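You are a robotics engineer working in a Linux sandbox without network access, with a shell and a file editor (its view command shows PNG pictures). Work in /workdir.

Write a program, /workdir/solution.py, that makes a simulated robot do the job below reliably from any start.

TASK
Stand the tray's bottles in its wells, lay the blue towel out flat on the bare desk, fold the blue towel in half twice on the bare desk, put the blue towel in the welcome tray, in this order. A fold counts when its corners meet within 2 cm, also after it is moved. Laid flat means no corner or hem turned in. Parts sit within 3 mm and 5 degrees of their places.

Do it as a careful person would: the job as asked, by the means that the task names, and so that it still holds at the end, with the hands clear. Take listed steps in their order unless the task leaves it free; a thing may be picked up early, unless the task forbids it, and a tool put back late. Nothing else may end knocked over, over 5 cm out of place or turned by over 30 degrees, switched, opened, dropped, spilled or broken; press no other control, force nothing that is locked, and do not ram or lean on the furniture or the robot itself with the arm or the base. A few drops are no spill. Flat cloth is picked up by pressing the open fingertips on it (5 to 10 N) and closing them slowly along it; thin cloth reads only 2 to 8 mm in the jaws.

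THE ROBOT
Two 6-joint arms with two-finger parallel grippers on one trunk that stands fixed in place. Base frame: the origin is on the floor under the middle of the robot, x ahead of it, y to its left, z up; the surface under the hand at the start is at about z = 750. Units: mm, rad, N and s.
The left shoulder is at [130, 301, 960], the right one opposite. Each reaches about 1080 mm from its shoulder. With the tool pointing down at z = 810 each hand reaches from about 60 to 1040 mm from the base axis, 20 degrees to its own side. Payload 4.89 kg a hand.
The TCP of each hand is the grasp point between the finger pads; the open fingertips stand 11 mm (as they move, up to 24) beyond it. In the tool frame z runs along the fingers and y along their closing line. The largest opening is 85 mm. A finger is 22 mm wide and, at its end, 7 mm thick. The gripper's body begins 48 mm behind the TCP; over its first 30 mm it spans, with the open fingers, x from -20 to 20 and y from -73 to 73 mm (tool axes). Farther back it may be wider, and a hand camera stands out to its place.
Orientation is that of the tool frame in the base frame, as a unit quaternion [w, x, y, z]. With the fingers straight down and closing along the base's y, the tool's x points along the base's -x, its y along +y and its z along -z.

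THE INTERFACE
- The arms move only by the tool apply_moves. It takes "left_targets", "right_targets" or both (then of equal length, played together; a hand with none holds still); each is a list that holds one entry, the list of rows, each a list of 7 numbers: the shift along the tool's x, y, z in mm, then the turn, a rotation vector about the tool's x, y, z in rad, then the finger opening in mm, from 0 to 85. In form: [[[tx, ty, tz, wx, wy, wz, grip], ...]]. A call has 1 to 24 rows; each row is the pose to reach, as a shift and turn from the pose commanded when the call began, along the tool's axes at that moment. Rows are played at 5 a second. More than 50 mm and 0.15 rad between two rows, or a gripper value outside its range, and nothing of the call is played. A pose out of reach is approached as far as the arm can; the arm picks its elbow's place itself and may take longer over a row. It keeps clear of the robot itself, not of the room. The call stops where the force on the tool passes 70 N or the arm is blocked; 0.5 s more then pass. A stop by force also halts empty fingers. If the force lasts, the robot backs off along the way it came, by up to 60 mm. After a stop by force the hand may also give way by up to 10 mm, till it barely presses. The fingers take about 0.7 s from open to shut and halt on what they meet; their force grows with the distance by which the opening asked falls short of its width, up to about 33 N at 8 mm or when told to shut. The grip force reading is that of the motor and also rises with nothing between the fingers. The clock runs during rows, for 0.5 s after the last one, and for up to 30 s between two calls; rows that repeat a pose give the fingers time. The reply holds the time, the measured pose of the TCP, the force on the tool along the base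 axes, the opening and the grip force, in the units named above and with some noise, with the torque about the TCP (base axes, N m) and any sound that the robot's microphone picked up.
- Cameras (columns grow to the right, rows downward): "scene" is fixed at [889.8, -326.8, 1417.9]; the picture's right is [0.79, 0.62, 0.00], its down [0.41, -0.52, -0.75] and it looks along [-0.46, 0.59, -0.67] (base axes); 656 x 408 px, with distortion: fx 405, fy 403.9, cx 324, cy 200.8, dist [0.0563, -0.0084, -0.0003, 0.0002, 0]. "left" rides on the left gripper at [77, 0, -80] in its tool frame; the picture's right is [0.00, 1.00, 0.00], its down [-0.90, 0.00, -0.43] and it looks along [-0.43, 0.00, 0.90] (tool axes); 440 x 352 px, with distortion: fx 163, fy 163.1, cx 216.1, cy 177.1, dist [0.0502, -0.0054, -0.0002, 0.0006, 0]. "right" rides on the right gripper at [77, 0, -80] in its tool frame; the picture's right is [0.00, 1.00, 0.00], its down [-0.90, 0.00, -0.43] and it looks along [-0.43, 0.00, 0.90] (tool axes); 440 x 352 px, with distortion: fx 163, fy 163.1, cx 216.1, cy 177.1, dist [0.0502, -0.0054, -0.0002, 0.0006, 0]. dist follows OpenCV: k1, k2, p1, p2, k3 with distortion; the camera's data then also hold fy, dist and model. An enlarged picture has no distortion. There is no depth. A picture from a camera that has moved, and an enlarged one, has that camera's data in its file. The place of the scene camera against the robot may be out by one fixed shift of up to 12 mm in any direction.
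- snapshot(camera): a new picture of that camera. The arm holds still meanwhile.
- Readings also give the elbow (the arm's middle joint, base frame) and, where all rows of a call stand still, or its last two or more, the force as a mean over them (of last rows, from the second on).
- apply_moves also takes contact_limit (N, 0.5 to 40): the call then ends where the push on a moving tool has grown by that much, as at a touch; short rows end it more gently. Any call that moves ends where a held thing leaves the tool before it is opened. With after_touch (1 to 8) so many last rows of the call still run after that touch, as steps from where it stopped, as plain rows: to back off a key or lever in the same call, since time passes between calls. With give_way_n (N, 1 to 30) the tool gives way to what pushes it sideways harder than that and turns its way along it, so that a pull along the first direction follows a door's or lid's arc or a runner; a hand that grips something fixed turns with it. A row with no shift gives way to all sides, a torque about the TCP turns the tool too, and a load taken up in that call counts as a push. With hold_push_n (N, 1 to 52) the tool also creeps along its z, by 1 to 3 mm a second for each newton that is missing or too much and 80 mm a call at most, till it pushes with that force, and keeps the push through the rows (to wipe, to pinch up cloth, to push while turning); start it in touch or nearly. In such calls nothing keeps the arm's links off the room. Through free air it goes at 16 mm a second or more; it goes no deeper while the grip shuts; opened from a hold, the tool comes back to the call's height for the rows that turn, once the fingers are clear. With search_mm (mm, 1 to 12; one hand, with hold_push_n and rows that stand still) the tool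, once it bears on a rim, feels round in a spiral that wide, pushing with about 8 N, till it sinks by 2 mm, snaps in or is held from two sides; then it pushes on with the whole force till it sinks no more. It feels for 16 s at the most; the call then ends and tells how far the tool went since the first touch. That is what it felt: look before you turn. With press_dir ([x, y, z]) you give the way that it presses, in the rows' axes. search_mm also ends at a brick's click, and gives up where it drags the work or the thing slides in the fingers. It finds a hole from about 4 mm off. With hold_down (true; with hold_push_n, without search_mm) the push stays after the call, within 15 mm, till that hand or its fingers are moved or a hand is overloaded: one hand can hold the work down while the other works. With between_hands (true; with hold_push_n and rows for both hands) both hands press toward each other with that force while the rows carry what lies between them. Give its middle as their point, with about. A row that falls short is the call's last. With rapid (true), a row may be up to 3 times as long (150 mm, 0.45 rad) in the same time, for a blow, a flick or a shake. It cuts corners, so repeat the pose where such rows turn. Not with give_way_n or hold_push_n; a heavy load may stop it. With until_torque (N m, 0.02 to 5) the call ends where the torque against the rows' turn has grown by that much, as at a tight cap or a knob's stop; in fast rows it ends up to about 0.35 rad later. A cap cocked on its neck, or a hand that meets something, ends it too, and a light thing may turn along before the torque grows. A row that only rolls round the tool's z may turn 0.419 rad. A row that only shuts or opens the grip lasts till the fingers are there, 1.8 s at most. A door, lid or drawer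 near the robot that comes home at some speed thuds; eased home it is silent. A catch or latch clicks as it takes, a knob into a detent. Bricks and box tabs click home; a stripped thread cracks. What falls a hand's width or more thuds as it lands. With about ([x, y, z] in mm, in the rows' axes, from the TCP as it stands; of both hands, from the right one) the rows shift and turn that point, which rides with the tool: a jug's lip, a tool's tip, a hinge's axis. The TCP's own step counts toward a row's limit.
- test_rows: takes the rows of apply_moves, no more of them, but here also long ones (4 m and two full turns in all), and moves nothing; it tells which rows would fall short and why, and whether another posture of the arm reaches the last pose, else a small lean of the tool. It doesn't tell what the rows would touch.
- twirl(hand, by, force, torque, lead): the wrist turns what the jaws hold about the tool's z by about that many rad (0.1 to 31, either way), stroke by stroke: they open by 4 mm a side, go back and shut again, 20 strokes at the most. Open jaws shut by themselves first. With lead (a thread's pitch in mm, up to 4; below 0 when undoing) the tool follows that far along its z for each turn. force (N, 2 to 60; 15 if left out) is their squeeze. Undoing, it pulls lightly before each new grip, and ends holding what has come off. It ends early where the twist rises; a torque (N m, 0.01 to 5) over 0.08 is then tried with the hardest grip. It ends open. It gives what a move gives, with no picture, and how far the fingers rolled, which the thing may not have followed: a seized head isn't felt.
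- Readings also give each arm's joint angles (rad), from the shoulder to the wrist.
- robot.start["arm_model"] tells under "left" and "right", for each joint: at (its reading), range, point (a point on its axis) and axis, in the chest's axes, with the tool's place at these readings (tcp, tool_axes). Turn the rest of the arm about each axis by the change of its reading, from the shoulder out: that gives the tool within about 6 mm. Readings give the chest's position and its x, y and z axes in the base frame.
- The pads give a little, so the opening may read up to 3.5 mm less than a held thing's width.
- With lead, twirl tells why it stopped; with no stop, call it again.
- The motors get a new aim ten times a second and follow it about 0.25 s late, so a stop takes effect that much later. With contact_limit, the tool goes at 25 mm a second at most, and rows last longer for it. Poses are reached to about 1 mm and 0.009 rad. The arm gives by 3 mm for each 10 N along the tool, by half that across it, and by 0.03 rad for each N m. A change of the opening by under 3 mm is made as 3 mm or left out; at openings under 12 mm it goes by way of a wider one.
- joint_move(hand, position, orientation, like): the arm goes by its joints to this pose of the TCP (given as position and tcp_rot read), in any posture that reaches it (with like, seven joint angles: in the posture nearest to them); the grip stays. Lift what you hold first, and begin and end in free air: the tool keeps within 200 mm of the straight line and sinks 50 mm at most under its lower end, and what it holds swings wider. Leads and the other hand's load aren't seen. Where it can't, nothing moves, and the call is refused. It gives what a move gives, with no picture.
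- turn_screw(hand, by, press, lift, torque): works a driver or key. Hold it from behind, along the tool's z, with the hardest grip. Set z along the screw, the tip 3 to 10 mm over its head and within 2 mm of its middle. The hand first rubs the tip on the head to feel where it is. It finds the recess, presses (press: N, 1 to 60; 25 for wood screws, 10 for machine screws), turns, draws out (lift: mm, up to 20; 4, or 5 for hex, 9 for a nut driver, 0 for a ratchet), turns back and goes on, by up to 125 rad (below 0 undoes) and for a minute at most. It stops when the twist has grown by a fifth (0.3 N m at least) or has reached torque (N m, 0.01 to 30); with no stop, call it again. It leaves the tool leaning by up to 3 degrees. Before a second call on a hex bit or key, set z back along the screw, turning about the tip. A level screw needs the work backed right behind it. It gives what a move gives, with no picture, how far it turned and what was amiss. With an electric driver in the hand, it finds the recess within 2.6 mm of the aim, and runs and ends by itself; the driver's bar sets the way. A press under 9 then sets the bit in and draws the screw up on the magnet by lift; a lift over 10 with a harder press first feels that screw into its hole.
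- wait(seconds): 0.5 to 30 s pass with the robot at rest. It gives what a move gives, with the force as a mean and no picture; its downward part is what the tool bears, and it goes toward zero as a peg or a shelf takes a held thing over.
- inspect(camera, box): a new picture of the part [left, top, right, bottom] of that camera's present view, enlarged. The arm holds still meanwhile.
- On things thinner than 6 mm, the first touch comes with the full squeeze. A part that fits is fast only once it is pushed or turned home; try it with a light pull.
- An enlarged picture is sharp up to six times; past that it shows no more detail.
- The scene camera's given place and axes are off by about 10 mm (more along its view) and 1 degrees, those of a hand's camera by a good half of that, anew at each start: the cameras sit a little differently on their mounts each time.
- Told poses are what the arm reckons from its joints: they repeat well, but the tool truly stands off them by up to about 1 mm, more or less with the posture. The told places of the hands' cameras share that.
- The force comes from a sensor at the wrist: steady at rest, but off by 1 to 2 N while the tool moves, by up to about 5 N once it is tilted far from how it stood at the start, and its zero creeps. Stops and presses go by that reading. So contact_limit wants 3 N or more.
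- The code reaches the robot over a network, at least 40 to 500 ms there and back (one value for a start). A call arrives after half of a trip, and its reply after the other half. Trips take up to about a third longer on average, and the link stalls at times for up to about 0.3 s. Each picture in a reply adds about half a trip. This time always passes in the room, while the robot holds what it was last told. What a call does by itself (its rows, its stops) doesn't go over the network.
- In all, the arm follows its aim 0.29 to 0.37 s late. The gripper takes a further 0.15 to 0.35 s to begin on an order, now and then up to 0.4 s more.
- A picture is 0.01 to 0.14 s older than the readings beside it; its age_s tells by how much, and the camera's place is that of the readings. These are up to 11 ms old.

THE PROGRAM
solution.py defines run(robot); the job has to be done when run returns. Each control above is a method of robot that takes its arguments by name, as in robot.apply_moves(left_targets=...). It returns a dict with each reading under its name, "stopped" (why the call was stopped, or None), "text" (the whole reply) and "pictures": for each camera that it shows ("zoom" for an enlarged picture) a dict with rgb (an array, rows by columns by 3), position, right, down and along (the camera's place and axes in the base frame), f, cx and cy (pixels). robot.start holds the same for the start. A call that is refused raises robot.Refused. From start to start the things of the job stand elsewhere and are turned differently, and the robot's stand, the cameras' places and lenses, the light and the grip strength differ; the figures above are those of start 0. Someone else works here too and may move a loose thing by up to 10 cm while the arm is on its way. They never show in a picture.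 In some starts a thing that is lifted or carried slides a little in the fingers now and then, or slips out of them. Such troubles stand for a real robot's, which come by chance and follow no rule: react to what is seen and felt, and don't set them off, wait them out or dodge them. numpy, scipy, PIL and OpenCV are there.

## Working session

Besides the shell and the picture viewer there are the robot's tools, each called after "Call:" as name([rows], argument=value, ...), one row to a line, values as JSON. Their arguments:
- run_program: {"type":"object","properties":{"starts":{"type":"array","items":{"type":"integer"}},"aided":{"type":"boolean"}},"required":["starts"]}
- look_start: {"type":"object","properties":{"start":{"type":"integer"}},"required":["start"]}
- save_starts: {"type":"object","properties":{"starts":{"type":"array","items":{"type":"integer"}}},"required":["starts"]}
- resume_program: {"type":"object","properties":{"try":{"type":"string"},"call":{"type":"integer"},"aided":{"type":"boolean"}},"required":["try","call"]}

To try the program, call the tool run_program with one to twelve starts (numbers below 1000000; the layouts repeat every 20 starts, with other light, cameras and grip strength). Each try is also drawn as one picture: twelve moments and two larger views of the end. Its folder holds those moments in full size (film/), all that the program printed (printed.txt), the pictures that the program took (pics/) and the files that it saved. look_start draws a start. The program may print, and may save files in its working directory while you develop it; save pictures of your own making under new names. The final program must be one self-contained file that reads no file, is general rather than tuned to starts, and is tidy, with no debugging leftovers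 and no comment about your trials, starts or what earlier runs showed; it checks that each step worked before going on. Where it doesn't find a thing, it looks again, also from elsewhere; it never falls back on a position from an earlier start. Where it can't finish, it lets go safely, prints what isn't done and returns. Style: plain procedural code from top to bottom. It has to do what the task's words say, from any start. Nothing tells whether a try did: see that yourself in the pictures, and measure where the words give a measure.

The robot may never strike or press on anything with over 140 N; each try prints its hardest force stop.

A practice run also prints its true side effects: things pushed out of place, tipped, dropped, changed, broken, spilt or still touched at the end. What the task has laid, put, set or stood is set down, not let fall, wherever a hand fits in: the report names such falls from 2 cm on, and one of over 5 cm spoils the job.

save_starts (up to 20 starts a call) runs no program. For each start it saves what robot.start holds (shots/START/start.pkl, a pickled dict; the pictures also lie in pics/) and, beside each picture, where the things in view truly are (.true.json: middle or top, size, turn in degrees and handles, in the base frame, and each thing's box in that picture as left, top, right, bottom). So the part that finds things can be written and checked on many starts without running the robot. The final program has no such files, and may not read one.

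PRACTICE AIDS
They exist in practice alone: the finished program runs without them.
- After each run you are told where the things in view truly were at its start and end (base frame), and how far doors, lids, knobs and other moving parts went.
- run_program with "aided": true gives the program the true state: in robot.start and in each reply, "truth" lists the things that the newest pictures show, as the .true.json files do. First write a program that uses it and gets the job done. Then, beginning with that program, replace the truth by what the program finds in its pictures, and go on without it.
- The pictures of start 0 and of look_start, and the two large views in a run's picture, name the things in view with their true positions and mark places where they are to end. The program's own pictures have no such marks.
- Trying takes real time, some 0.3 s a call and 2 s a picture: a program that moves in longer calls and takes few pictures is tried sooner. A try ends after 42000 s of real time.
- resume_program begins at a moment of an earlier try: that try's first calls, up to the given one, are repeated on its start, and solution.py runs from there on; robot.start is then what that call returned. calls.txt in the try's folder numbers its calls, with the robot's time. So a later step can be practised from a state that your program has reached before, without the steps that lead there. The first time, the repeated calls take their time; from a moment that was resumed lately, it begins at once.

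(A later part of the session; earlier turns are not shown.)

```bash
cd /workdir && cat src/b_see.py src/c_tray.py
```

```text
# ---------------------------------------------------------------- seeing

def corrected(pic, fix):
    """The picture with its camera turned by fix[:3] / 200 and shifted by fix[3:], in the camera's own axes."""
    axes = np.c_[pic["right"], pic["down"], pic["along"]]
    right, downward, along = (axes @ turned(fix[:3] / 200)).T
    return dict(pic, position=pic["position"] + axes @ fix[3:], right=right, down=downward, along=along)


def picture(h, box):
    pic = corrected(read(world["robot"].inspect(camera=h, box=[float(b) for b in box]))["pictures"]["zoom"], hand[h]["fix"])
    dev_keep(h, pic)  # dev
    return pic


def view_pose(target, distance, yaw, lean):
    R = down(yaw, lean, yaw + np.pi)
    return target - R @ (CAMERA + distance * unit([-0.26, 0, 0.966])), R


def look_at(h, target, distance, half_width, yaw=0.0, lean=0.26):
    """Takes a picture of the target from about that distance, clear of the fingers."""
    p, R = view_pose(target, distance, yaw, lean)
    for _ in range(30):
        if not reaches(h, p, R):
            p = p + at(10 * unit(ARM_BASE[h] + [450, 0] - p[:2]), 0)
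    travel({h: [rise(h, min(p[2], 900)), (p, R, 85)]}, rest=1)
    return picture(h, [216 - half_width, 150 - 0.8 * half_width, 216 + half_width, 150 + 0.8 * half_width])


def project(pic, points):
    d = np.asarray(points, float) - pic["position"]
    depth = d @ pic["along"]
    return np.stack([pic["cx"] + pic["f"] * (d @ pic["right"]) / depth, pic["cy"] + pic["f"] * (d @ pic["down"]) / depth], -1)


def on_level(pic, pixels, z):
    """Where the rays of these pixels meet the level z, as x and y."""
    uv = (np.asarray(pixels, float) - [pic["cx"], pic["cy"]]) / pic["f"]
    ray = pic["along"] + uv[..., :1] * pic["right"] + uv[..., 1:] * pic["down"]
    return pic["position"][:2] + ray[..., :2] * (z - pic["position"][2]) / np.minimum(ray[..., 2:], -0.05)


def in_view(pic, points, margin=0):
    uv = project(pic, points)
    return np.all((uv >= margin) & (uv <= np.array(pic["rgb"].shape[1::-1]) - 1 - margin), axis=-1)


def sample(pic, image, points):
    uv = project(pic, points)
    return map_coordinates(image, [uv[..., 1], uv[..., 0]], order=1, mode="nearest")


def channels(pic, blur=0.7):
    return cv2.split(cv2.GaussianBlur(pic["rgb"].astype(np.float32), (0, 0), blur))


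def level_grid(pic, z, step):
    """A grid of points on the level z over all that the picture shows; its rows run along x."""
    h, w = pic["rgb"].shape[:2]
    seen = np.clip(on_level(pic, [[0, 0], [w, 0], [0, h], [w, h]], z), pic["position"][:2] - 560, pic["position"][:2] + 560)
    xs, ys = (np.arange(low, high, step) for low, high in zip(seen.min(0), seen.max(0)))
    return at(np.stack(np.meshgrid(xs, ys, indexing="ij"), -1), z)


def towel_mask(pic, darkest=25):
    r, g, b = channels(pic, 0.8)
    return ((b - r > 0.08 * (b + r + 10)) & (b > g) & (b > darkest)).astype(np.uint8)


def well_middle(pic, image, middle):
    """Refines the middle of a well from the steps in brightness along rays."""
    rays = toward(np.linspace(0, 2 * np.pi, 48, endpoint=False)).T
    radii = WELL_RADIUS + np.arange(-3.5, 4, 0.2)
    for _ in range(3):
        values = sample(pic, image, at(middle + rays[:, None] * radii[:, None], WELL_MOUTH))
        edge = radii[gaussian_filter1d(values, 3, axis=1, order=1, mode="nearest").argmax(1)]
        fit = least_squares(lambda v: edge - v[2] - rays @ v[:2], [0, 0, WELL_RADIUS], loss="soft_l1", f_scale=0.4)
        middle = middle + fit.x[:2]
    return middle


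def empty_wells(pic):
    """The middles of all that looks like an empty well, the clearest first."""
    step = 1.5
    image = np.log(channels(pic, 0.4)[0] + 8)
    grid = level_grid(pic, WELL_MOUTH, step)
    top = cv2.GaussianBlur(sample(pic, image, grid), (0, 0), 0.8)
    steps = []
    for ray in toward(np.linspace(0, 2 * np.pi, 16, endpoint=False)).T:
        inside, outside = (np.roll(top, -np.round(ray * (WELL_RADIUS + d) / step).astype(int), (0, 1)) for d in (-3, 4.5))
        steps.append(outside - inside)
    score = np.sort(steps, axis=0)[1:6].mean(0) * cv2.erode(in_view(pic, grid).astype(np.uint8), np.ones((21, 21)))
    peaks = (score > 0.12) & (score == cv2.dilate(score, np.ones((21, 21))))
    return [well_middle(pic, image, p[:2]) for p in grid[peaks][np.argsort(-score[peaks])[:8]]]


def row_of_three(points):
    """The three of the points that stand as the wells do, from near to far, or None."""
    for trio in combinations(points, 3):
        a, b, c = max(([trio[i], trio[i - 1], trio[i - 2]] for i in range(3)), key=lambda t: norm(t[0] - t[2]))
        if abs(norm(c - a) - 2 * WELL_PITCH) < 18 and norm(a + c - 2 * b) < 9:
            return np.array([a, b, c] if a[0] < c[0] else [c, b, a])
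    return None


def bottle_masks(pic):
    """The pixels of the bottles' green glass, and those that are as black as their caps."""
    r, g, b = channels(pic)
    green = (g > 1.25 * r + 2) & (g > 1.03 * b)
    bright = np.median(r)
    black = ~green & (r - b < 0.1 * (r + b) + 2) & (b - r < 0.14 * (r + b) + 3) & (r < bright)
    return green, black


def caps(pic):
    """The pixels of the middles of the black patches that border on green glass and are much darker than it."""
    green, black = bottle_masks(pic)
    shade = channels(pic)[1]
    black = cv2.morphologyEx(black.astype(np.uint8), cv2.MORPH_OPEN, np.ones((3, 3)))
    count, labels, stats, middles = cv2.connectedComponentsWithStats(black)
    found = []
    for i in range(1, count):
        pixels_per_mm = pic["f"] / norm(at(on_level(pic, middles[i], TRAY_RIM + 30), TRAY_RIM + 30) - pic["position"])
        size, reach = stats[i, cv2.CC_STAT_AREA] / pixels_per_mm ** 2, 2 * int(8 * pixels_per_mm) + 3
        if 70 < size < 1400:
            glass = shade[green & (cv2.dilate((labels == i).astype(np.uint8), np.ones((reach, reach))) > 0)]
            if len(glass) > 50 * pixels_per_mm ** 2 and np.median(shade[labels == i]) < min(size / 350, 0.63) * np.percentile(glass, 80):
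                found.append(middles[i])
    return found


# ---------------------------------------------------------------- the tray and the desk

def overview(h, xy):
    travel({h: [rise(h, 900), (at(xy, 1120), down(0, 0.15), 85)]}, rest=1)
    return picture(h, [65, 5, 375, 253])


def standing_bottles(pic):
    return [on_level(pic, cap, CAP_LEVEL) for cap in caps(pic)]


def wells_in(pic):
    """The row of wells, whether they are empty or hold a bottle."""
    return row_of_three(empty_wells(pic) + standing_bottles(pic))


def search_wells():
    for xy in ((590, 30), (590, 240), (590, -170), (500, 130), (680, 130), (500, -80), (680, -80)):
        pic = overview("right", xy)
        wells = wells_in(pic)
        if wells is not None:
            return wells
    raise Trouble("the tray's wells were not found")


def calibrate():
    """Finds how each hand camera sits on its mount, from pictures of the wells taken from several sides."""
    for _ in range(3):
        wells, views = search_wells(), []
        for h in ("right", "left"):
            for yaw, lean, distance in ((0, 0.26, 350), (-1.3, 0.26, 250), (0, 0.45, 260), (0, 0, 240), (1.3, 0.26, 250)):
                try:
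                    pic = look_at(h, at(wells[1], TRAY_RIM), distance, 90, yaw, lean)
                except Trouble:
                    continue
                row = row_of_three(empty_wells(pic))
                if row is not None:
                    views.append((h, pic, project(pic, at(row, WELL_MOUTH))))
            park(h)

        def misfit(v):
            fixes = {"left": v[:6], "right": v[6:12]}
            gaps = [2 * (on_level(corrected(pic, fixes[h]), pixels, WELL_MOUTH + v[12]).ravel() - v[13:]) for h, pic, pixels in views]
            return np.r_[np.concatenate(gaps), v[:12] / 4, 2 * v[12], 3 * (norm(v[13:15] - v[17:]) - 2 * WELL_PITCH)]

        if all(sum(view[0] == h for view in views) >= 3 for h in HANDS):
            fit = least_squares(misfit, np.r_[np.zeros(13), wells.ravel()], loss="soft_l1")
            log("calibrate", len(views), str(fit.x[:13].round(1).tolist()), np.abs(fit.fun[:-14]).max().round(1))  # dev
            if np.abs(fit.fun[:-14]).max() < 6:
                hand["left"]["fix"], hand["right"]["fix"] = fit.x[:6], fit.x[6:12]
                return fit.x[13:].reshape(3, 2)
    raise Trouble("the pictures of the wells do not agree")


def note_tray(wells, axis):
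    """Notes where the tray stands; axis points roughly from its wells to its middle."""
    square = across(unit(wells[2] - wells[0]))
    axis = square * np.sign(square @ axis)
    middle = wells.mean(0) + WELLS_FROM_MIDDLE * axis
    reach = np.abs(np.c_[axis, across(axis)]) @ TRAY_HALF
    world["tray"] = {"wells": wells, "axis": axis, "middle": middle, "low": middle - reach, "high": middle + reach}
    world["tray_end"] = max(middle[1] + reach[1], wells[:, 1].max() + 78)


def find_tray(wells):
    """Notes the tray; its compartment lies on the side of the wells where the bottles are."""
    pic = look_at("right", at(wells[1], TRAY_RIM), 380, 140)
    offsets = on_level(pic, np.argwhere(bottle_masks(pic)[0])[:, ::-1], TRAY_RIM) - wells[1]
    axis = across(unit(wells[2] - wells[0]))
    near = (np.abs(offsets @ across(axis)) < 120) & (np.abs(offsets @ axis) < 320)
    if not near.any():
        raise Trouble("no bottles were seen in the tray")
    note_tray(wells, axis * np.median(offsets[near] @ axis))


def desk_edge(pic, axis, span, stretch):
    """The coordinate, within span along this base axis, of the clearest straight edge that runs over the stretch."""
    ours, others = np.arange(*span, 1.0), np.arange(*stretch, 5.0)
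    grid = np.stack(np.meshgrid(ours, others, indexing="ij"), -1)
    grid = at(grid[..., ::-1] if axis else grid, DESK)
    red, green, blue = (np.log(sample(pic, c, grid) + 8) for c in channels(pic))
    steps = [gaussian_filter1d(layer, 3, axis=0, order=1, mode="nearest") for layer in (green - blue, (red + green) / 4)]
    strength = np.abs(np.median(np.sum(steps, axis=0) * in_view(pic, grid, 3), axis=1))
    return ours[strength.argmax()] if strength.max() > 0.012 else None


def find_desk():
    """Notes the desk's front edge and its end at the wall."""
    low, high = world["tray"]["low"], world["tray"]["high"]
    for y in (400, 300, 480):
        pic = overview("left", (low[0] + 190, high[1] + y))
        front = desk_edge(pic, 0, (low[0] - 130, low[0] + 20), (high[1] + 30, high[1] + 480))
        wall = desk_edge(pic, 1, (high[1] + 440, high[1] + 800), (low[0] + 20, low[0] + 300))
        if front and wall:
            world.update(front=front, wall=wall)
            return
    raise Trouble("the desk's edges were not found")
```

```bash
cd /workdir && cat src/d_bottles.py src/e_cloth.py
```

```text
# ---------------------------------------------------------------- the bottles

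def look_at_tray():
    """Notes where the tray is now; gives its empty wells and the bottles that are not in a well."""
    for attempt in range(4):
        axis = world["tray"]["axis"]
        if attempt:
            note_tray(search_wells(), axis)
        pic = look_at("right", at(world["tray"]["middle"] - 15 * axis, 840), 280 + 30 * attempt, 105 + 12 * attempt)
        wells = wells_in(pic)
        if wells is not None:
            note_tray(wells, axis)
            bottles = standing_bottles(pic)
            empty = [well for well in wells if all(norm(well - bottle) > 10 for bottle in bottles)]
            loose = [bottle for bottle in bottles if norm(wells - bottle).min() > 10]
            log("tray", rel(wells[1]), "loose", rel(loose) if loose else "", "empty", len(empty), tray_truth(wells, bottles))  # dev
            if len(loose) >= len(empty) or loose and attempt > 1:
                return empty, loose
    raise Trouble("a bottle or the tray was not found")


def lying_bottle(pic, cap):
    """The middle of the bottle with this cap and the way from its foot to its cap, if it lies on its side."""
    red, _, blue = channels(pic)
    green, level = bottle_masks(pic)[0], TRAY_FLOOR + 22
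    top = on_level(pic, cap, level)
    ways = toward(np.linspace(0, 2 * np.pi, 180, endpoint=False)).T

    def share(mask, distances):
        patch = np.array(list(product(distances, np.linspace(-12, 12, 9))))
        points = top - patch[:, :1] * ways[:, None] + patch[:, 1:] * across(ways)[:, None]
        return sample(pic, mask.astype(float), at(points, level)).mean(1)

    shoulder, label = share(green, [14, 17]), share(~green & (red < 1.85 * blue), [32, 42])
    foot = share(green, [60, 65, 70]) * (shoulder > 0.4) * (label > 0.6)
    if foot.max() < 0.5:
        return None
    way = unit(ways[foot > 0.8 * foot.max()].sum(0))
    return top - 35 * way, way


def open_and_rise():
    """Opens the right hand a little and draws it back along its fingers."""
    p, R = hand["right"]["p"], hand["right"]["R"]
    move("right", grip=46, rest=3)
    travel({"right": [(p - 70 * R[:, 2], None, None)]}, speed=100)
    travel({"right": [rise("right", 900)]})


def grip_bottle():
    """Shuts the right hand; it opens again unless it then holds something as wide as a bottle."""
    move("right", grip=0, rest=2)
    log("grip", hands())  # dev
    if abs(hand["right"]["opening"] - BOTTLE_WIDTH) > 4:
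        raise Trouble("the jaws missed the bottle")


def take_standing(pic, bottle, others):
    """Grips a standing bottle, with the fingers as far from the other bottles and the towel as they can be."""
    cloth = towel_mask(pic).astype(float)

    def room(yaw):
        fingers = bottle + np.linspace(-60, 60, 13)[:, None] * across(toward(yaw))
        walls = np.abs((fingers[3:-3] - compartment()) @ tray_axes()) - COMPARTMENT_HALF
        gap = min([norm(fingers - other).min() for other in others] + [45])
        return gap - 30 * sample(pic, cloth, at(fingers[3:-3], 790)).max() - 10 * (walls.max() > -5) - 4 * abs(yaw)

    yaw = max(np.linspace(-1.4, 1.2, 14), key=room)
    travel({"right": [(at(bottle, 900), down(yaw), 52), (at(bottle, 880), None, None)]}, rest=1)
    if all(norm(seen - bottle) > 11 for seen in standing_bottles(picture("right", [150, 130, 290, 242]))):
        raise Moved("the bottle is no longer where it was")
    if touch_down("right", TRAY_FLOOR + BOTTLE_GRIP) and hand["right"]["p"][2] > TRAY_FLOOR + BOTTLE_GRIP + 6:
        raise Trouble("a finger met something beside the bottle")
    grip_bottle()


def take_lying(middle, R):
    """Grips a lying bottle; one that lies against the tray's wall is first rolled off it."""
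    tips = at(middle, TRAY_FLOOR + 2) + [0, 0, 11 * np.hypot(*R[:2, 2])] - 12 * R[:, 2] + 11 * R[2, 2] * -UP
    travel({"right": [rise("right", 900), (at(tips, 900), R, 46), (tips + 45 * UP, None, None)]})
    for _ in range(3):
        touch_down("right", tips[2] - 9)
        if hand["right"]["p"][2] < tips[2] + 6:
            break
        inward = R[:, 1] * np.sign(R[:2, 1] @ (compartment() - middle))
        move("right", hand["right"]["p"] + 3 * UP + 9 * inward, speed=25)
    move("right", hand["right"]["p"] + 2 * UP)
    grip_bottle()


def free_spots(others):
    """Places in the compartment, those with the most room first."""
    spots = [compartment() + tray_axes() @ offset for offset in product((-55, -25, 0, 25, 55), (-45, 0, 45))]
    return sorted(spots, key=lambda s: norm(s - compartment()) / 4 - min([norm(s - other) for other in others] + [110]))


def set_down_at(spot, R):
    """Lifts the held bottle over the rim, turns it and lowers it till it touches."""
    travel({"right": [(at(hand["right"]["p"], 855), None, None), (at(spot, 855), R, None)]}, speed=120)
    touch_down("right", TRAY_FLOOR + 15)
    open_and_rise()


def stand_up(middle, way, others):
    """Takes a lying bottle aslant and stands it; where it lies awkwardly, lays it handier first."""
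    slant = down(heading(way), 0.85, heading(-way))
    grip = at(middle + 6 * way, TRAY_FLOOR + 25)
    if reaches("right", grip + 120 * UP, slant) and fits("right", grip, slant, others) and abs(heading(way) + 0.5) < 1.6:
        for spot, yaw in product(free_spots(others), (0, -0.5, 0.5, -1)):
            R, p = down(yaw, np.pi / 2 - 0.85, yaw), at(spot, TRAY_FLOOR + 48)
            if fits("right", p + 4 * UP, R, others):
                take_lying(grip[:2], slant)
                return set_down_at(spot, R)
    handy = heading(world["tray"]["axis"] * -np.sign(world["tray"]["axis"][1]))
    turn = wrap(handy - heading(way))
    yaw = min((wrap(heading(way), np.pi) + k * np.pi for k in (-1, 0, 1)), key=lambda y: abs(y + turn / 2 + 0.3))
    take_lying(middle, down(np.clip(yaw, -2, 1.6)))
    set_down_at(free_spots(others)[0], down(np.clip(yaw + turn, -2, 1.6)))


def held_well(pic):
    """Whether the bottle's foot shows where it should under the jaws."""
    depths = np.arange(10, 100.0)
    front = hand["right"]["p"] + at([BOTTLE_WIDTH / 2, 0], depths) @ hand["right"]["R"].T
    green = depths[sample(pic, bottle_masks(pic)[0].astype(float), front) > 0.5]
    log("held", green.max() if len(green) else None, held_truth())  # dev
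    return len(green) > 0 and abs(green.max() + 1 - BOTTLE_GRIP) < 10 and hand["right"]["opening"] > BOTTLE_WIDTH - 2


def carry_to(well, others):
    """Brings the held bottle beside the well and looks at both; gives the well's middle, or None if either has shifted."""
    axis = world["tray"]["axis"]
    start, beside = hand["right"]["p"][:2], well + 56 * axis
    crowded = any(norm(np.linspace(start, beside, 20) - other).min() < 62 for other in others)
    z = TRAY_FLOOR + BOTTLE_GRIP + (100 if crowded else 55)
    R = down(wrap(heading(axis) - np.pi / 2, np.pi))
    travel({"right": [(at(start, z), None, None), (at(beside, z), R, None)]}, speed=120, rest=1)
    pic = picture("right", [116, 105, 316, 265])
    seen = [w for w in empty_wells(pic) if norm(w - well) < 12]
    log("well seen", [(w - well).round(1) for w in seen], hands())  # dev
    return seen[0] if held_well(pic) and seen else None


def seat_bottle(well):
    """Lowers the held bottle into the well, letting the well's mouth guide it; False if it stays outside."""
    over, seated = TRAY_RIM + BOTTLE_GRIP + 14, TRAY_RIM + tip_length(BOTTLE_WIDTH) + 2
    for miss in ([0, 0], [3.5, 0], [-3.5, 0], [0, 3.5], [0, -3.5]):
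        travel({"right": [rise("right", over), (at(well + miss, max(over, hand["right"]["p"][2])), None, None)]}, speed=80, rest=1)
        if touch_down("right", seated):
            route({"right": [(None, None, None)]}, rest=12, hold_push_n=6, give_way_n=1)
        log("seat", hands(), held_truth())  # dev
        if hand["right"]["opening"] < BOTTLE_WIDTH - 2:
            return False
        if hand["right"]["p"][2] < seated + 5:
            move("right", at(hand["right"]["p"], seated + 1))
            return True
    return False


def put_bottle_back(others):
    """Stands the held bottle in the compartment, wherever the tray is now."""
    travel({"right": [rise("right", 880)]}, speed=120)
    if hand["right"]["opening"] > 10:
        wells = wells_in(overview("left", world["tray"]["middle"] + [40, 290]))
        park("left")
        if wells is not None:
            note_tray(wells, world["tray"]["axis"])
        spot = min(free_spots(others)[:4], key=lambda s: norm(s - hand["right"]["p"][:2]))
        move("right", at(spot, 880), speed=120)
        touch_down("right", TRAY_FLOOR + 35)


def stand_bottles():
    """Stands the bottles in the wells, the far well first, till a picture shows a cap over each well."""
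    make_way("right")
    for _ in range(30):
        empty, loose = look_at_tray()
        if not empty:
            return
        loose.sort(key=lambda b: (b - empty[-1]) @ world["tray"]["axis"])
        pic = look_at("right", at(loose[0], CAP_LEVEL), 190, 95)
        free = [cap for cap in caps(pic) if norm(world["tray"]["wells"] - on_level(pic, cap, CAP_LEVEL)).min() > 10]
        cap = min(free, key=lambda c: norm(on_level(pic, c, CAP_LEVEL) - loose[0]), default=None)
        if cap is None:
            continue
        try:
            lying = lying_bottle(pic, cap)
            if lying:
                log("lying", rel(lying[0]), lying[1].round(2))  # dev
                stand_up(*lying, loose[1:])
                continue
            take_standing(pic, on_level(pic, cap, CAP_LEVEL), loose[1:])
            well = carry_to(empty[-1], loose[1:])
            if well is None or not seat_bottle(well):
                put_bottle_back(loose[1:])
        except Trouble as trouble:
            log("trouble", trouble)  # dev
        open_and_rise()
    raise Trouble("not every well holds a bottle")


# ---------------------------------------------------------------- seeing the towel

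def on_desk(depth, side):
    """The point so far behind the desk's front edge and so far to the left of the tray."""
    return np.array([world["front"] + depth, world["tray_end"] + side])


def area(outline):
    return cv2.contourArea(outline.astype(np.float32), True)


def towel_outline(pic, z, darkest=25):
    """The outline of the largest blue patch, anticlockwise on the level z with a point every 2 mm, or None."""
    r, _, b = channels(pic)
    near = cv2.dilate(towel_mask(pic, darkest), np.ones((5, 5)))
    blueness = cv2.resize(np.where(near, (b - r) / (b + r + 10), -0.2), None, fx=3, fy=3)
    hem = 2 * int(3.5 * pic["f"] / (pic["position"][2] - z)) + 1
    blue = cv2.morphologyEx((blueness > 0.03).astype(np.uint8), cv2.MORPH_CLOSE, np.ones((hem, hem)))
    contours = cv2.findContours(blue, cv2.RETR_EXTERNAL, cv2.CHAIN_APPROX_NONE)[0]
    largest = max(contours, key=cv2.contourArea, default=None)
    if largest is None or len(largest) < 200:
        return None
    points = gaussian_filter1d(on_level(pic, (largest[:, 0] - 1) / 3, z), 2, axis=0, mode="wrap")
    points = points if area(points) > 0 else points[::-1]
    way = np.r_[0, np.cumsum(norm(np.diff(points, axis=0)))]
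    return np.stack([np.interp(np.arange(0, way[-1], 2.0), way, c) for c in points.T], -1)


def survey(middle=None, z=DESK + 4):
    """The outline of the whole towel, seen from above."""
    middle = on_desk(190, 220) if middle is None else middle
    for attempt in range(8):
        h = "left" if middle[1] > world["tray"]["low"][1] else "right"
        make_way(h)
        travel({h: [rise(h, 880), (at(middle + [40, 0], min(1070 + 30 * attempt, 1150)), down(0, 0.15), 85)]}, rest=1)
        pic = picture(h, [85, 20, 355, 236])
        outline = towel_outline(pic, z)
        log("survey", None if outline is None else round(area(outline) / 1000), towel_truth())  # dev
        if outline is not None and in_view(pic, at(outline, z), 3).all():
            world.update(outline=outline, level=z, eye=pic["position"])
            return outline
        middle = on_desk(190, (-100, 400, -450)[attempt % 3]) if outline is None else np.clip(outline.mean(0), on_desk(40, -550), on_desk(300, 400))
    raise Trouble("the towel was not found")


def still_there(h):
    """Whether this hand's camera shows no wood inside the outline that was last seen, at any height that the towel may have."""
    pic = picture(h, [60, 100, 380, 351])
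    outline, eye, level = world["outline"], world["eye"], world["level"]
    inside = outline + 0.6 * across(np.roll(outline, -5, 0) - np.roll(outline, 5, 0))
    depths = np.array([cv2.pointPolygonTest(outline.astype(np.float32), tuple(point), True) for point in inside])
    inside = at(inside[(depths > 9) & (norm(outline - hand[h]["p"][:2]) < 170)], level)
    r, _, b = channels(pic)
    heights = np.arange(0, 80, 10) if level == DESK + 4 and not lies_flat(outline) else np.zeros(1)
    points = inside + (eye - inside) * heights[:, None, None] / (eye[2] - level)
    wood = (sample(pic, r - 1.4 * b, points) > 6) & in_view(pic, points)
    log("still", wood.all(0).sum())  # dev
    return wood.all(0).sum() < 20


def straight_fit(points):
    """A point on the line through these points, its direction, and how far they stray from it."""
    middle = points.mean(0)
    way = np.linalg.svd(points - middle, full_matrices=False)[2][0]
    return middle, way * np.sign(way @ (points[-1] - points[0])), np.abs((points - middle) @ across(way)).max()


def tip_at(outline, i):
    """The outline's tip at this index; a square, crisp one is likely to be one of the towel's own corners."""
    a, way_in, stray_in = straight_fit(outline[np.arange(i - 22, i - 2) % len(outline)])
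    b, way_out, stray_out = straight_fit(outline[np.arange(i + 3, i + 23) % len(outline)])
    tip = {"index": i, "point": outline[i], "square": False}
    if abs(way_in @ way_out) < 0.17 and max(stray_in, stray_out) < 1.5:
        meet = a + way_in * ((b - a) @ across(way_out)) / (way_in @ across(way_out))
        if norm(outline - meet).min() < 4:
            tip.update(point=meet, square=True)
    return tip


def tips(outline):
    before, after = outline - np.roll(outline, 8, 0), np.roll(outline, -8, 0) - outline
    bend = wrap(heading(after.T) - heading(before.T))
    return [tip_at(outline, i) for i in np.flatnonzero((bend > 0.7) & (bend == maximum_filter1d(bend, 17, mode="wrap")))]


def inward_at(outline, point):
    """The direction from this point of the outline into the cloth."""
    around = point + np.array(list(product(range(-40, 41, 4), repeat=2)))
    contour = outline.astype(np.float32)
    return unit(np.mean([p for p in around if norm(p - point) < 42 and cv2.pointPolygonTest(contour, tuple(p), False) > 0], 0) - point)


def as_rectangle(outline):
    """The outline's four outermost tips, anticlockwise with a long side first, and the lengths of the sides."""
    box = cv2.boxPoints(cv2.minAreaRect(outline.astype(np.float32)))
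    u, v = sorted((box[1] - box[0], box[2] - box[1]), key=norm, reverse=True)
    u = unit(u)
    corners = np.array([tip_at(outline, np.argmax(outline @ (a * u + b * across(u))))["point"] for a, b in ((-1, -1), (1, -1), (1, 1), (-1, 1))])
    return corners, norm(np.roll(corners, -1, 0) - corners)


def far_corners(outline):
    """The right and the left end of the outline's far long side."""
    corners = as_rectangle(outline)[0]
    return corners[:2] if corners[1, 1] > corners[0, 1] else corners[2:]


def on_bare_desk(outline):
    tray = np.abs((outline - world["tray"]["middle"]) @ tray_axes()) - TRAY_HALF
    depths = outline[:, 0] - world["front"]
    return tray.max(1).min() > 2 and depths.min() > 12 and depths.max() < DESK_DEPTH - 12


def lies_flat(outline):
    """Whether the towel shows its full size and has no corner missing."""
    corners, sides = as_rectangle(outline)
    beyond = max(-cv2.pointPolygonTest(corners.astype(np.float32), tuple(point), True) for point in outline)
    log("flat?", sides.round(), round(beyond), round(area(outline) / TOWEL_LONG / TOWEL_SHORT, 3))  # dev
    return np.abs(sides - [TOWEL_LONG, TOWEL_SHORT] * 2).max() < 15 and beyond < 20 and area(outline) > 0.96 * TOWEL_LONG * TOWEL_SHORT


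# ---------------------------------------------------------------- handling the towel

HOLD_YAW = {"left": np.pi / 2, "right": -np.pi / 2}  # the jaws close along x and the cameras face each other
LEAST_SPAN = 185.0                                   # which keeps the cameras apart


def room_for_fingers(point, R, width):
    """Whether both fingertips come down on the desk or on the floor of the tray's compartment."""
    ends = point + np.array(list(product((-11, 11), (-width / 2 - 7, width / 2 + 7)))) @ R[:2, :2].T
    off_tray = (np.abs((ends - world["tray"]["middle"]) @ tray_axes()) > TRAY_HALF + 3).any(1)
    in_compartment = (np.abs((ends - compartment()) @ tray_axes()) < COMPARTMENT_HALF - 3).all()
    return in_compartment or off_tray.all() and np.all(np.abs(ends[:, 0] - world["front"] - DESK_DEPTH / 2) < DESK_DEPTH / 2 + 4)


def pinch_poses(h, point, yaw, width, freedom=0.0):
    """The (cost, position, orientation) of each way to put both fingertips on this point, about this yaw, best first."""
    poses = []
    for twist in np.arange(-int(freedom / 0.26), int(freedom / 0.26) + 1) * 0.26:
        if abs(yaw + twist) > {"left": 2.9, "right": 2.0}[h] or not room_for_fingers(point, down(yaw + twist), width):
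            continue
        for lean in np.arange(-12, 13) * 0.07:
            R = down(yaw + twist, lean, yaw + twist)
            p = at(point, DESK + 11 * abs(np.sin(lean))) - tip_length(width) * R[:, 2]
            if fits(h, p, R) and reaches(h, p + 75 * UP, R):
                poses.append((abs(twist) + abs(lean), p, R))
    return sorted(poses, key=lambda pose: pose[0])


def hands_apart(left, right):
    gaps = norm(hand_balls(*left)[:, None] - hand_balls(*right)) - HAND_BALLS[:, 3] - HAND_BALLS[:, 3:]
    return gaps.min() > 25


def pair_poses(a, b, width, freedom=0.0):
    """Poses for both hands that pinch these two points across the line between them, or None."""
    right, left = (a, b) if (b - a) @ toward(1.15) > 0 else (b, a)
    yaw = heading(left - right)
    if abs(yaw - 1.6) > 0.75 or norm(a - b) < LEAST_SPAN:
        return None
    rights, lefts = pinch_poses("right", right, yaw - np.pi, width, freedom), pinch_poses("left", left, yaw, width, freedom)
    for r, l in sorted(product(rights[:30], lefts[:30]), key=lambda pair: pair[0][0] + pair[1][0]):
        if hands_apart(l[1:], r[1:]):
            return {"left": l[1:], "right": r[1:]}
    return None


def hover(poses, width):
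    """Brings the hands over their poses, and makes sure that the towel has not been moved meanwhile."""
    z = CLEAR if "right" in poses else 900
    travel({h: [rise(h, z), (above(h, p, R, z), R, width), (p + 75 * UP, R, width)] for h, (p, R) in poses.items()}, rest=1)
    if not still_there(next(iter(poses))):
        raise Moved("the towel is no longer where it was")


def pinch(poses, width, thickness=1.2):
    """Presses the open fingertips on the cloth and shuts them along it, wider if they catch less than this thickness."""
    hover(poses, width)
    travel({h: [(p + 25 * UP, None, None)] for h, (p, R) in poses.items()})
    for h, (p, R) in poses.items():
        for opening in (width, width + 14):
            touch_down(h, p[2] - 10)
            rows = [(hand[h]["p"], R, grip) for grip in (opening, opening, *np.linspace(opening - 4, 0, 8), 0)]
            play({h: rows}, hold_push_n=7, press_dir=(-R[2]).tolist())
            move(h, hand[h]["p"] + 6 * UP)
            log("pinch", hands())  # dev
            if hand[h]["opening"] > thickness:
                break
            move(h, grip=width + 14, rest=3)
            move(h, p + 25 * UP + at(7 * unit(world["outline"].mean(0) - p[:2] + 1e-6), 0) * (thickness < 3))
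        else:
            raise Trouble("the jaws did not catch the towel")


def fingertips(h):
    return hand[h]["p"] + tip_length(0) * hand[h]["R"][:, 2]


def hold_pose(h, tip, yaw=None):
    """How a hand holds the towel with its fingertips at this point: leaning as far as its reach asks, and off the left shoulder."""
    outward = unit(tip[:2] - ARM_BASE[h])
    off_shoulder = turned([0, max(345 - norm([tip[0], world["tray_end"] + 42] - ARM_BASE["left"]), 0) / 160, 0])
    for lean in np.arange(0.15 * (h == "right"), 1.3, 0.05):
        R = off_shoulder @ down(HOLD_YAW[h] if yaw is None else yaw, lean, heading(outward))
        p = tip - tip_length(0) * R[:, 2]
        if reaches(h, p + at(6 * outward, 0), R):
            break
    return p, R, None


def deepest(limit, side, z):
    """How far behind the desk's front edge, up to this limit, the right hand can hold the towel."""
    depths = np.arange(limit, limit - 60, -5)
    return next((depth for depth in depths if fits("right", *hold_pose("right", at(on_desk(depth, side), z))[:2])), depths[-1])


def check_held(hands):
    if any(hand[h]["opening"] < 1.2 for h in hands):
        raise Trouble("the towel slipped out of the jaws")


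def carry(paths, yaw=None, speed=120, rest=0):
    """Takes the held towel through these points."""
    travel({h: [hold_pose(h, p, yaw) for p in path] for h, path in paths.items()}, speed=speed, rest=rest)
    check_held(paths)


def lift(hands, z):
    travel({h: [rise(h, z)] for h in hands}, speed=130)
    check_held(hands)


def lay_down(ends, way, hang, drag=60, yaw=None, floor=DESK):
    """Brushes the hanging towel's foot over the floor and lowers the rest onto it, till the fingertips are at these ends."""
    paths = {h: np.linspace(at(end - (hang + drag) * way, floor + hang + 12), at(end, floor + 18), 5) for h, end in ends.items()}
    carry({h: [path[0] + 15 * UP, path[0]] for h, path in paths.items()}, yaw, rest=3)
    carry({h: path[1:] for h, path in paths.items()}, yaw)


def let_go(hands, width, way):
    travel({h: [(None, None, width)] for h in hands}, rest=3)
    travel({h: [(hand[h]["p"] + at(15 * way, 45), None, None)] for h in hands}, speed=80)


def put_towel_down():
    """Lowers the towel onto the desk if a hand has lifted it, and frees both hands."""
    holding = [h for h in HANDS if hand[h]["grip"] == 0 and hand[h]["opening"] > 1.2 and hand[h]["p"][2] > 800]
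    if holding:
        ends = {h: np.clip(fingertips(h)[:2], on_desk(220, 50 if len(holding) > 1 or h == "right" else 200), on_desk(220, 450)) for h in holding}
        route({h: [hold_pose(h, at(end, z)) for z in (1050, 780)] for h, end in ends.items()}, speed=120)
    route({h: [(None, None, 50)] for h in HANDS}, rest=3)
    route({h: [rise(h, 930)] for h in HANDS}, speed=120)
```

```bash
cd /workdir && cat src/f_flat.py
```

```text
# ---------------------------------------------------------------- laying the towel flat

def edge_from(outline, tip, step, squares):
    """The far end of the fairly straight stretch of the outline that starts at this tip, and whether it is a square tip."""
    indices = (tip["index"] + step * np.arange(min(240, len(outline) // 2))) % len(outline)
    run, farthest = outline[indices] - outline[indices[0]], tip["point"]
    for k in np.flatnonzero((norm(run) > 195) & (norm(run) < TOWEL_LONG + 15)):
        inward = step * run[:k] @ across(unit(run[k]))
        if indices[k] in squares and norm(run[k]) > 220 and inward.min() > -40 and inward.max() < 70:
            return squares[indices[k]], True
        if np.abs(inward).max() < 0.06 * norm(run[k]):
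            farthest = outline[indices[k]]
    return farthest, False


def hem_hold(worth, a, b, whole):
    """A hold by the ends of the stretch of hem that runs anticlockwise from a to b."""
    along = unit(b - a)
    points = np.maximum([a + 15 * along, b - 15 * along] + 24 * across(along), [world["front"] + 25, -np.inf])
    return {"worth": worth - 0.35 * ((a + b)[0] - 2 * world["front"]), "tips": (a, b), "points": points, "width": 36, "whole": whole}


def tip_hold(outline, a, b):
    """A hold by any two tips of the outline."""
    points = a + 26 * inward_at(outline, a), b + 26 * inward_at(outline, b)
    return {"worth": norm(a - b) - 0.7 * ((a + b)[0] - 2 * world["front"]), "tips": (a, b), "points": points, "width": 42, "whole": False}


def holds(outline):
    """The most promising ways to hold the towel: by a whole long hem, a part of one, another hem, or tips far apart."""
    all_tips, shown = tips(outline), area(outline) / TOWEL_LONG / TOWEL_SHORT
    squares = {tip["index"]: tip["point"] for tip in all_tips if tip["square"] and shown > 0.36}
    found = [tip_hold(outline, a, b) for a, b in combinations([tip["point"] for tip in all_tips], 2) if 200 < norm(a - b) < 460]
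    for tip in (tip for tip in all_tips if tip["index"] in squares):
        edges = {step: edge_from(outline, tip, step, squares) for step in (1, -1)}
        for step, (end, whole) in edges.items():
            length, other = norm(end - tip["point"]), norm(edges[-step][0] - tip["point"])
            is_long = length > TOWEL_SHORT + 20 or not whole and edges[-step][1] and abs(other - TOWEL_SHORT) < 20
            is_short = whole or other > TOWEL_SHORT + 20
            if length > 0 and not (whole and step < 0):
                worth = length + (500 + 100 * whole if is_long else 150 if is_short else 300)
                found.append(hem_hold(worth, *(tip["point"], end)[::step], whole and length > TOWEL_LONG - 25))
    corners, sides = as_rectangle(outline)
    found += [hem_hold(950, corners[i], corners[i + 1], True) for i in (0, 2) if shown > 0.8 and abs(sides[i] - TOWEL_LONG) < 25]
    if shown < 0.58 and np.abs(sides[::2] - TOWEL_LONG).max() < 25:
        found.append(hem_hold(1300, *far_corners(outline), True))
    found = [hold for hold in found if max(tip[0] for tip in hold["tips"]) > world["front"] + 8 and norm(np.subtract(*hold["points"])) > LEAST_SPAN]
    found = sorted((hold for hold in found if hold["worth"] > -50), key=lambda hold: -hold["worth"])[:7]
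    for hold in found:
        hold["poses"] = pair_poses(*hold["points"], hold["width"], 1.3)
        if not hold["poses"]:
            hold["worth"] -= max(0.3 * hold["worth"], 60) * (1 + (not right_hand_gets(min(hold["points"], key=lambda p: p @ toward(1.15)))))
    return sorted(found, key=lambda hold: -hold["worth"])


def right_hand_gets(point):
    return point[1] < world["tray_end"] + 130 and bool(pinch_poses("right", point, -1.3, 42, 0.8))


def hang_taut():
    """Lifts the pinched towel clear of the desk and draws it taut between the hands."""
    lift(HANDS, 900)
    right, left = fingertips("right")[:2], fingertips("left")[:2]
    span, angle = norm(left - right), heading(left - right)
    base = on_desk(90, 42)
    paths = {h: [] for h in HANDS}
    for part in (1 / 3, 2 / 3, 1):
        paths["right"].append(at(right + part * (base - right), 876 + 190 * part))
        paths["left"].append(paths["right"][-1] + at(span * toward(angle + part * (np.pi / 2 - angle)), 0))
    carry(paths, speed=150, rest=2)
    room = min(base[1] + 430, world["wall"] - 90) - hand["left"]["p"][1]
    if abs(span + 30 - TOWEL_LONG) > 11 and route({"left": [(hand["left"]["p"] + [0, room, 0], None, None)]}, speed=20, contact_limit=3):
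        move("left", hand["left"]["p"] - [0, 4, 0], rest=2)
    log("taut", round(span), hands(), towel_truth())  # dev
    check_held(HANDS)


def draw_over_edge():
    """Lowers the hanging towel before the desk's edge and draws it onto the desk, which brings its free corners to the front."""
    sides = {h: fingertips(h)[1] - world["tray_end"] for h in HANDS}
    last = deepest(285, sides["right"], 770)
    for stage in (((-33, 1066), (-33, 810)), ((last - 75, 800), (last, 770))):
        carry({h: [at(on_desk(depth, sides[h]), z) for depth, z in stage] for h in HANDS})
    let_go(HANDS, 40, toward(0))


def lay_toward_robot():
    """Lays the towel down that hangs from a long hem, that hem nearest."""
    sides = {h: fingertips(h)[1] - world["tray_end"] for h in HANDS}
    hang, last = TOWEL_SHORT - 40, 62
    drag = deepest(380, sides["right"], DESK + hang + 20) - last - hang
    lay_down({h: on_desk(last, sides[h]) for h in HANDS}, toward(np.pi), hang, drag)
    let_go(HANDS, 75, np.zeros(2))


def pinch_near(outline, point):
    """Pinches the towel's border with the left hand, as near to this point as the hand gets."""
    for tip in sorted(outline[::4], key=lambda p: norm(p - point)):
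        inward = inward_at(outline, tip)
        poses = pinch_poses("left", tip + 28 * inward, wrap(heading(inward) - np.pi / 2 - 0.5, np.pi) + 0.5, 44, 0.8)
        if poses:
            return pinch({"left": poses[0][1:]}, 44)
    raise Trouble("the towel lies out of reach")


def bring_within_reach(outline, hold):
    """Drags one tip of this hold to where its hand can pinch it; gives where both tips should be then."""
    (right, right_point), (left, _) = sorted(zip(hold["tips"], hold["points"]), key=lambda pair: pair[1] @ toward(1.15))
    if right_hand_gets(right_point):
        moved, kept, end = left, right, np.maximum(right_point + [0, np.clip(0.9 * norm(left - right), 270, 330)], on_desk(110, 0))
    else:
        moved, kept, end = right, left, on_desk(140, 55)
    log("drag", rel([moved, end]))  # dev
    pinch_near(outline, moved)
    start = fingertips("left")[:2]
    travel({"left": [(at(start, 835), None, None), (at(end, 835), None, None), (at(end, 795), None, None)]}, speed=100)
    let_go(["left"], 60, unit(end - start))
    return kept, end + 25 * unit(end - kept)


def hold_near(outline, places):
    """The hold by the tips of the outline that are nearest to these two places."""
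    points = [(tip["point"], 0) for tip in tips(outline)] + [(point, 45) for point in outline[::4]]
    hold = tip_hold(outline, *(min(points, key=lambda p: norm(p[0] - place) + p[1])[0] for place in places))
    return dict(hold, poses=pair_poses(*hold["points"], hold["width"], 1.3))


def draw_out(outline):
    """Hangs the towel from its farthest tip and lays it down in a line along the desk."""
    log("draw out")  # dev
    pinch_near(outline, outline[np.argmax(norm(outline - outline.mean(0)))])
    lift(["left"], 1000)
    carry({"left": [at(fingertips("left"), 1200), at(on_desk(150, 70), 1200)]}, 0, rest=3)
    carry({"left": [at(on_desk(150, 70), 1110), at(on_desk(150, 220), 1010), at(on_desk(150, 430), 775)]}, 0)
    let_go(["left"], 50, toward(np.pi / 2))


def lay_out_flat():
    """Spreads the towel again and again till it lies flat, its long sides along the desk."""
    best, stalls, drags, failures = 0, 0, 0, 0
    for _ in range(36):
        outline = survey()
        if midline_poses(outline):
            return
        if drags in (1, 2):
            choices = [hold_near(outline, places)]
        else:
            stalls = 0 if area(outline) > 1.03 * best else stalls + 1
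            best = max(best, area(outline))
            choices = holds(outline)[max(stalls - 3, 0) + failures // 2:]
            choices = [hold for hold in choices if hold["poses"] or not drags]
        try:
            if not choices or stalls > 5:
                best, drags = 0, 0
                draw_out(outline)
            elif choices[0]["poses"]:
                log("spread", choices[0]["whole"], round(choices[0]["worth"]), rel(choices[0]["points"]), "stalls", stalls)  # dev
                pinch(choices[0]["poses"], choices[0]["width"])
                hang_taut()
                if choices[0]["whole"] and stalls % 3 != 2:
                    lay_toward_robot()
                else:
                    draw_over_edge()
                drags = 0
            else:
                places = bring_within_reach(outline, choices[0])
                drags += 1
            failures = 0
        except Trouble as trouble:
            log("trouble", trouble, hands())  # dev
            put_towel_down()
            best, drags, failures = 0, 0, failures + 1
    raise Trouble("the towel does not lie flat")
```

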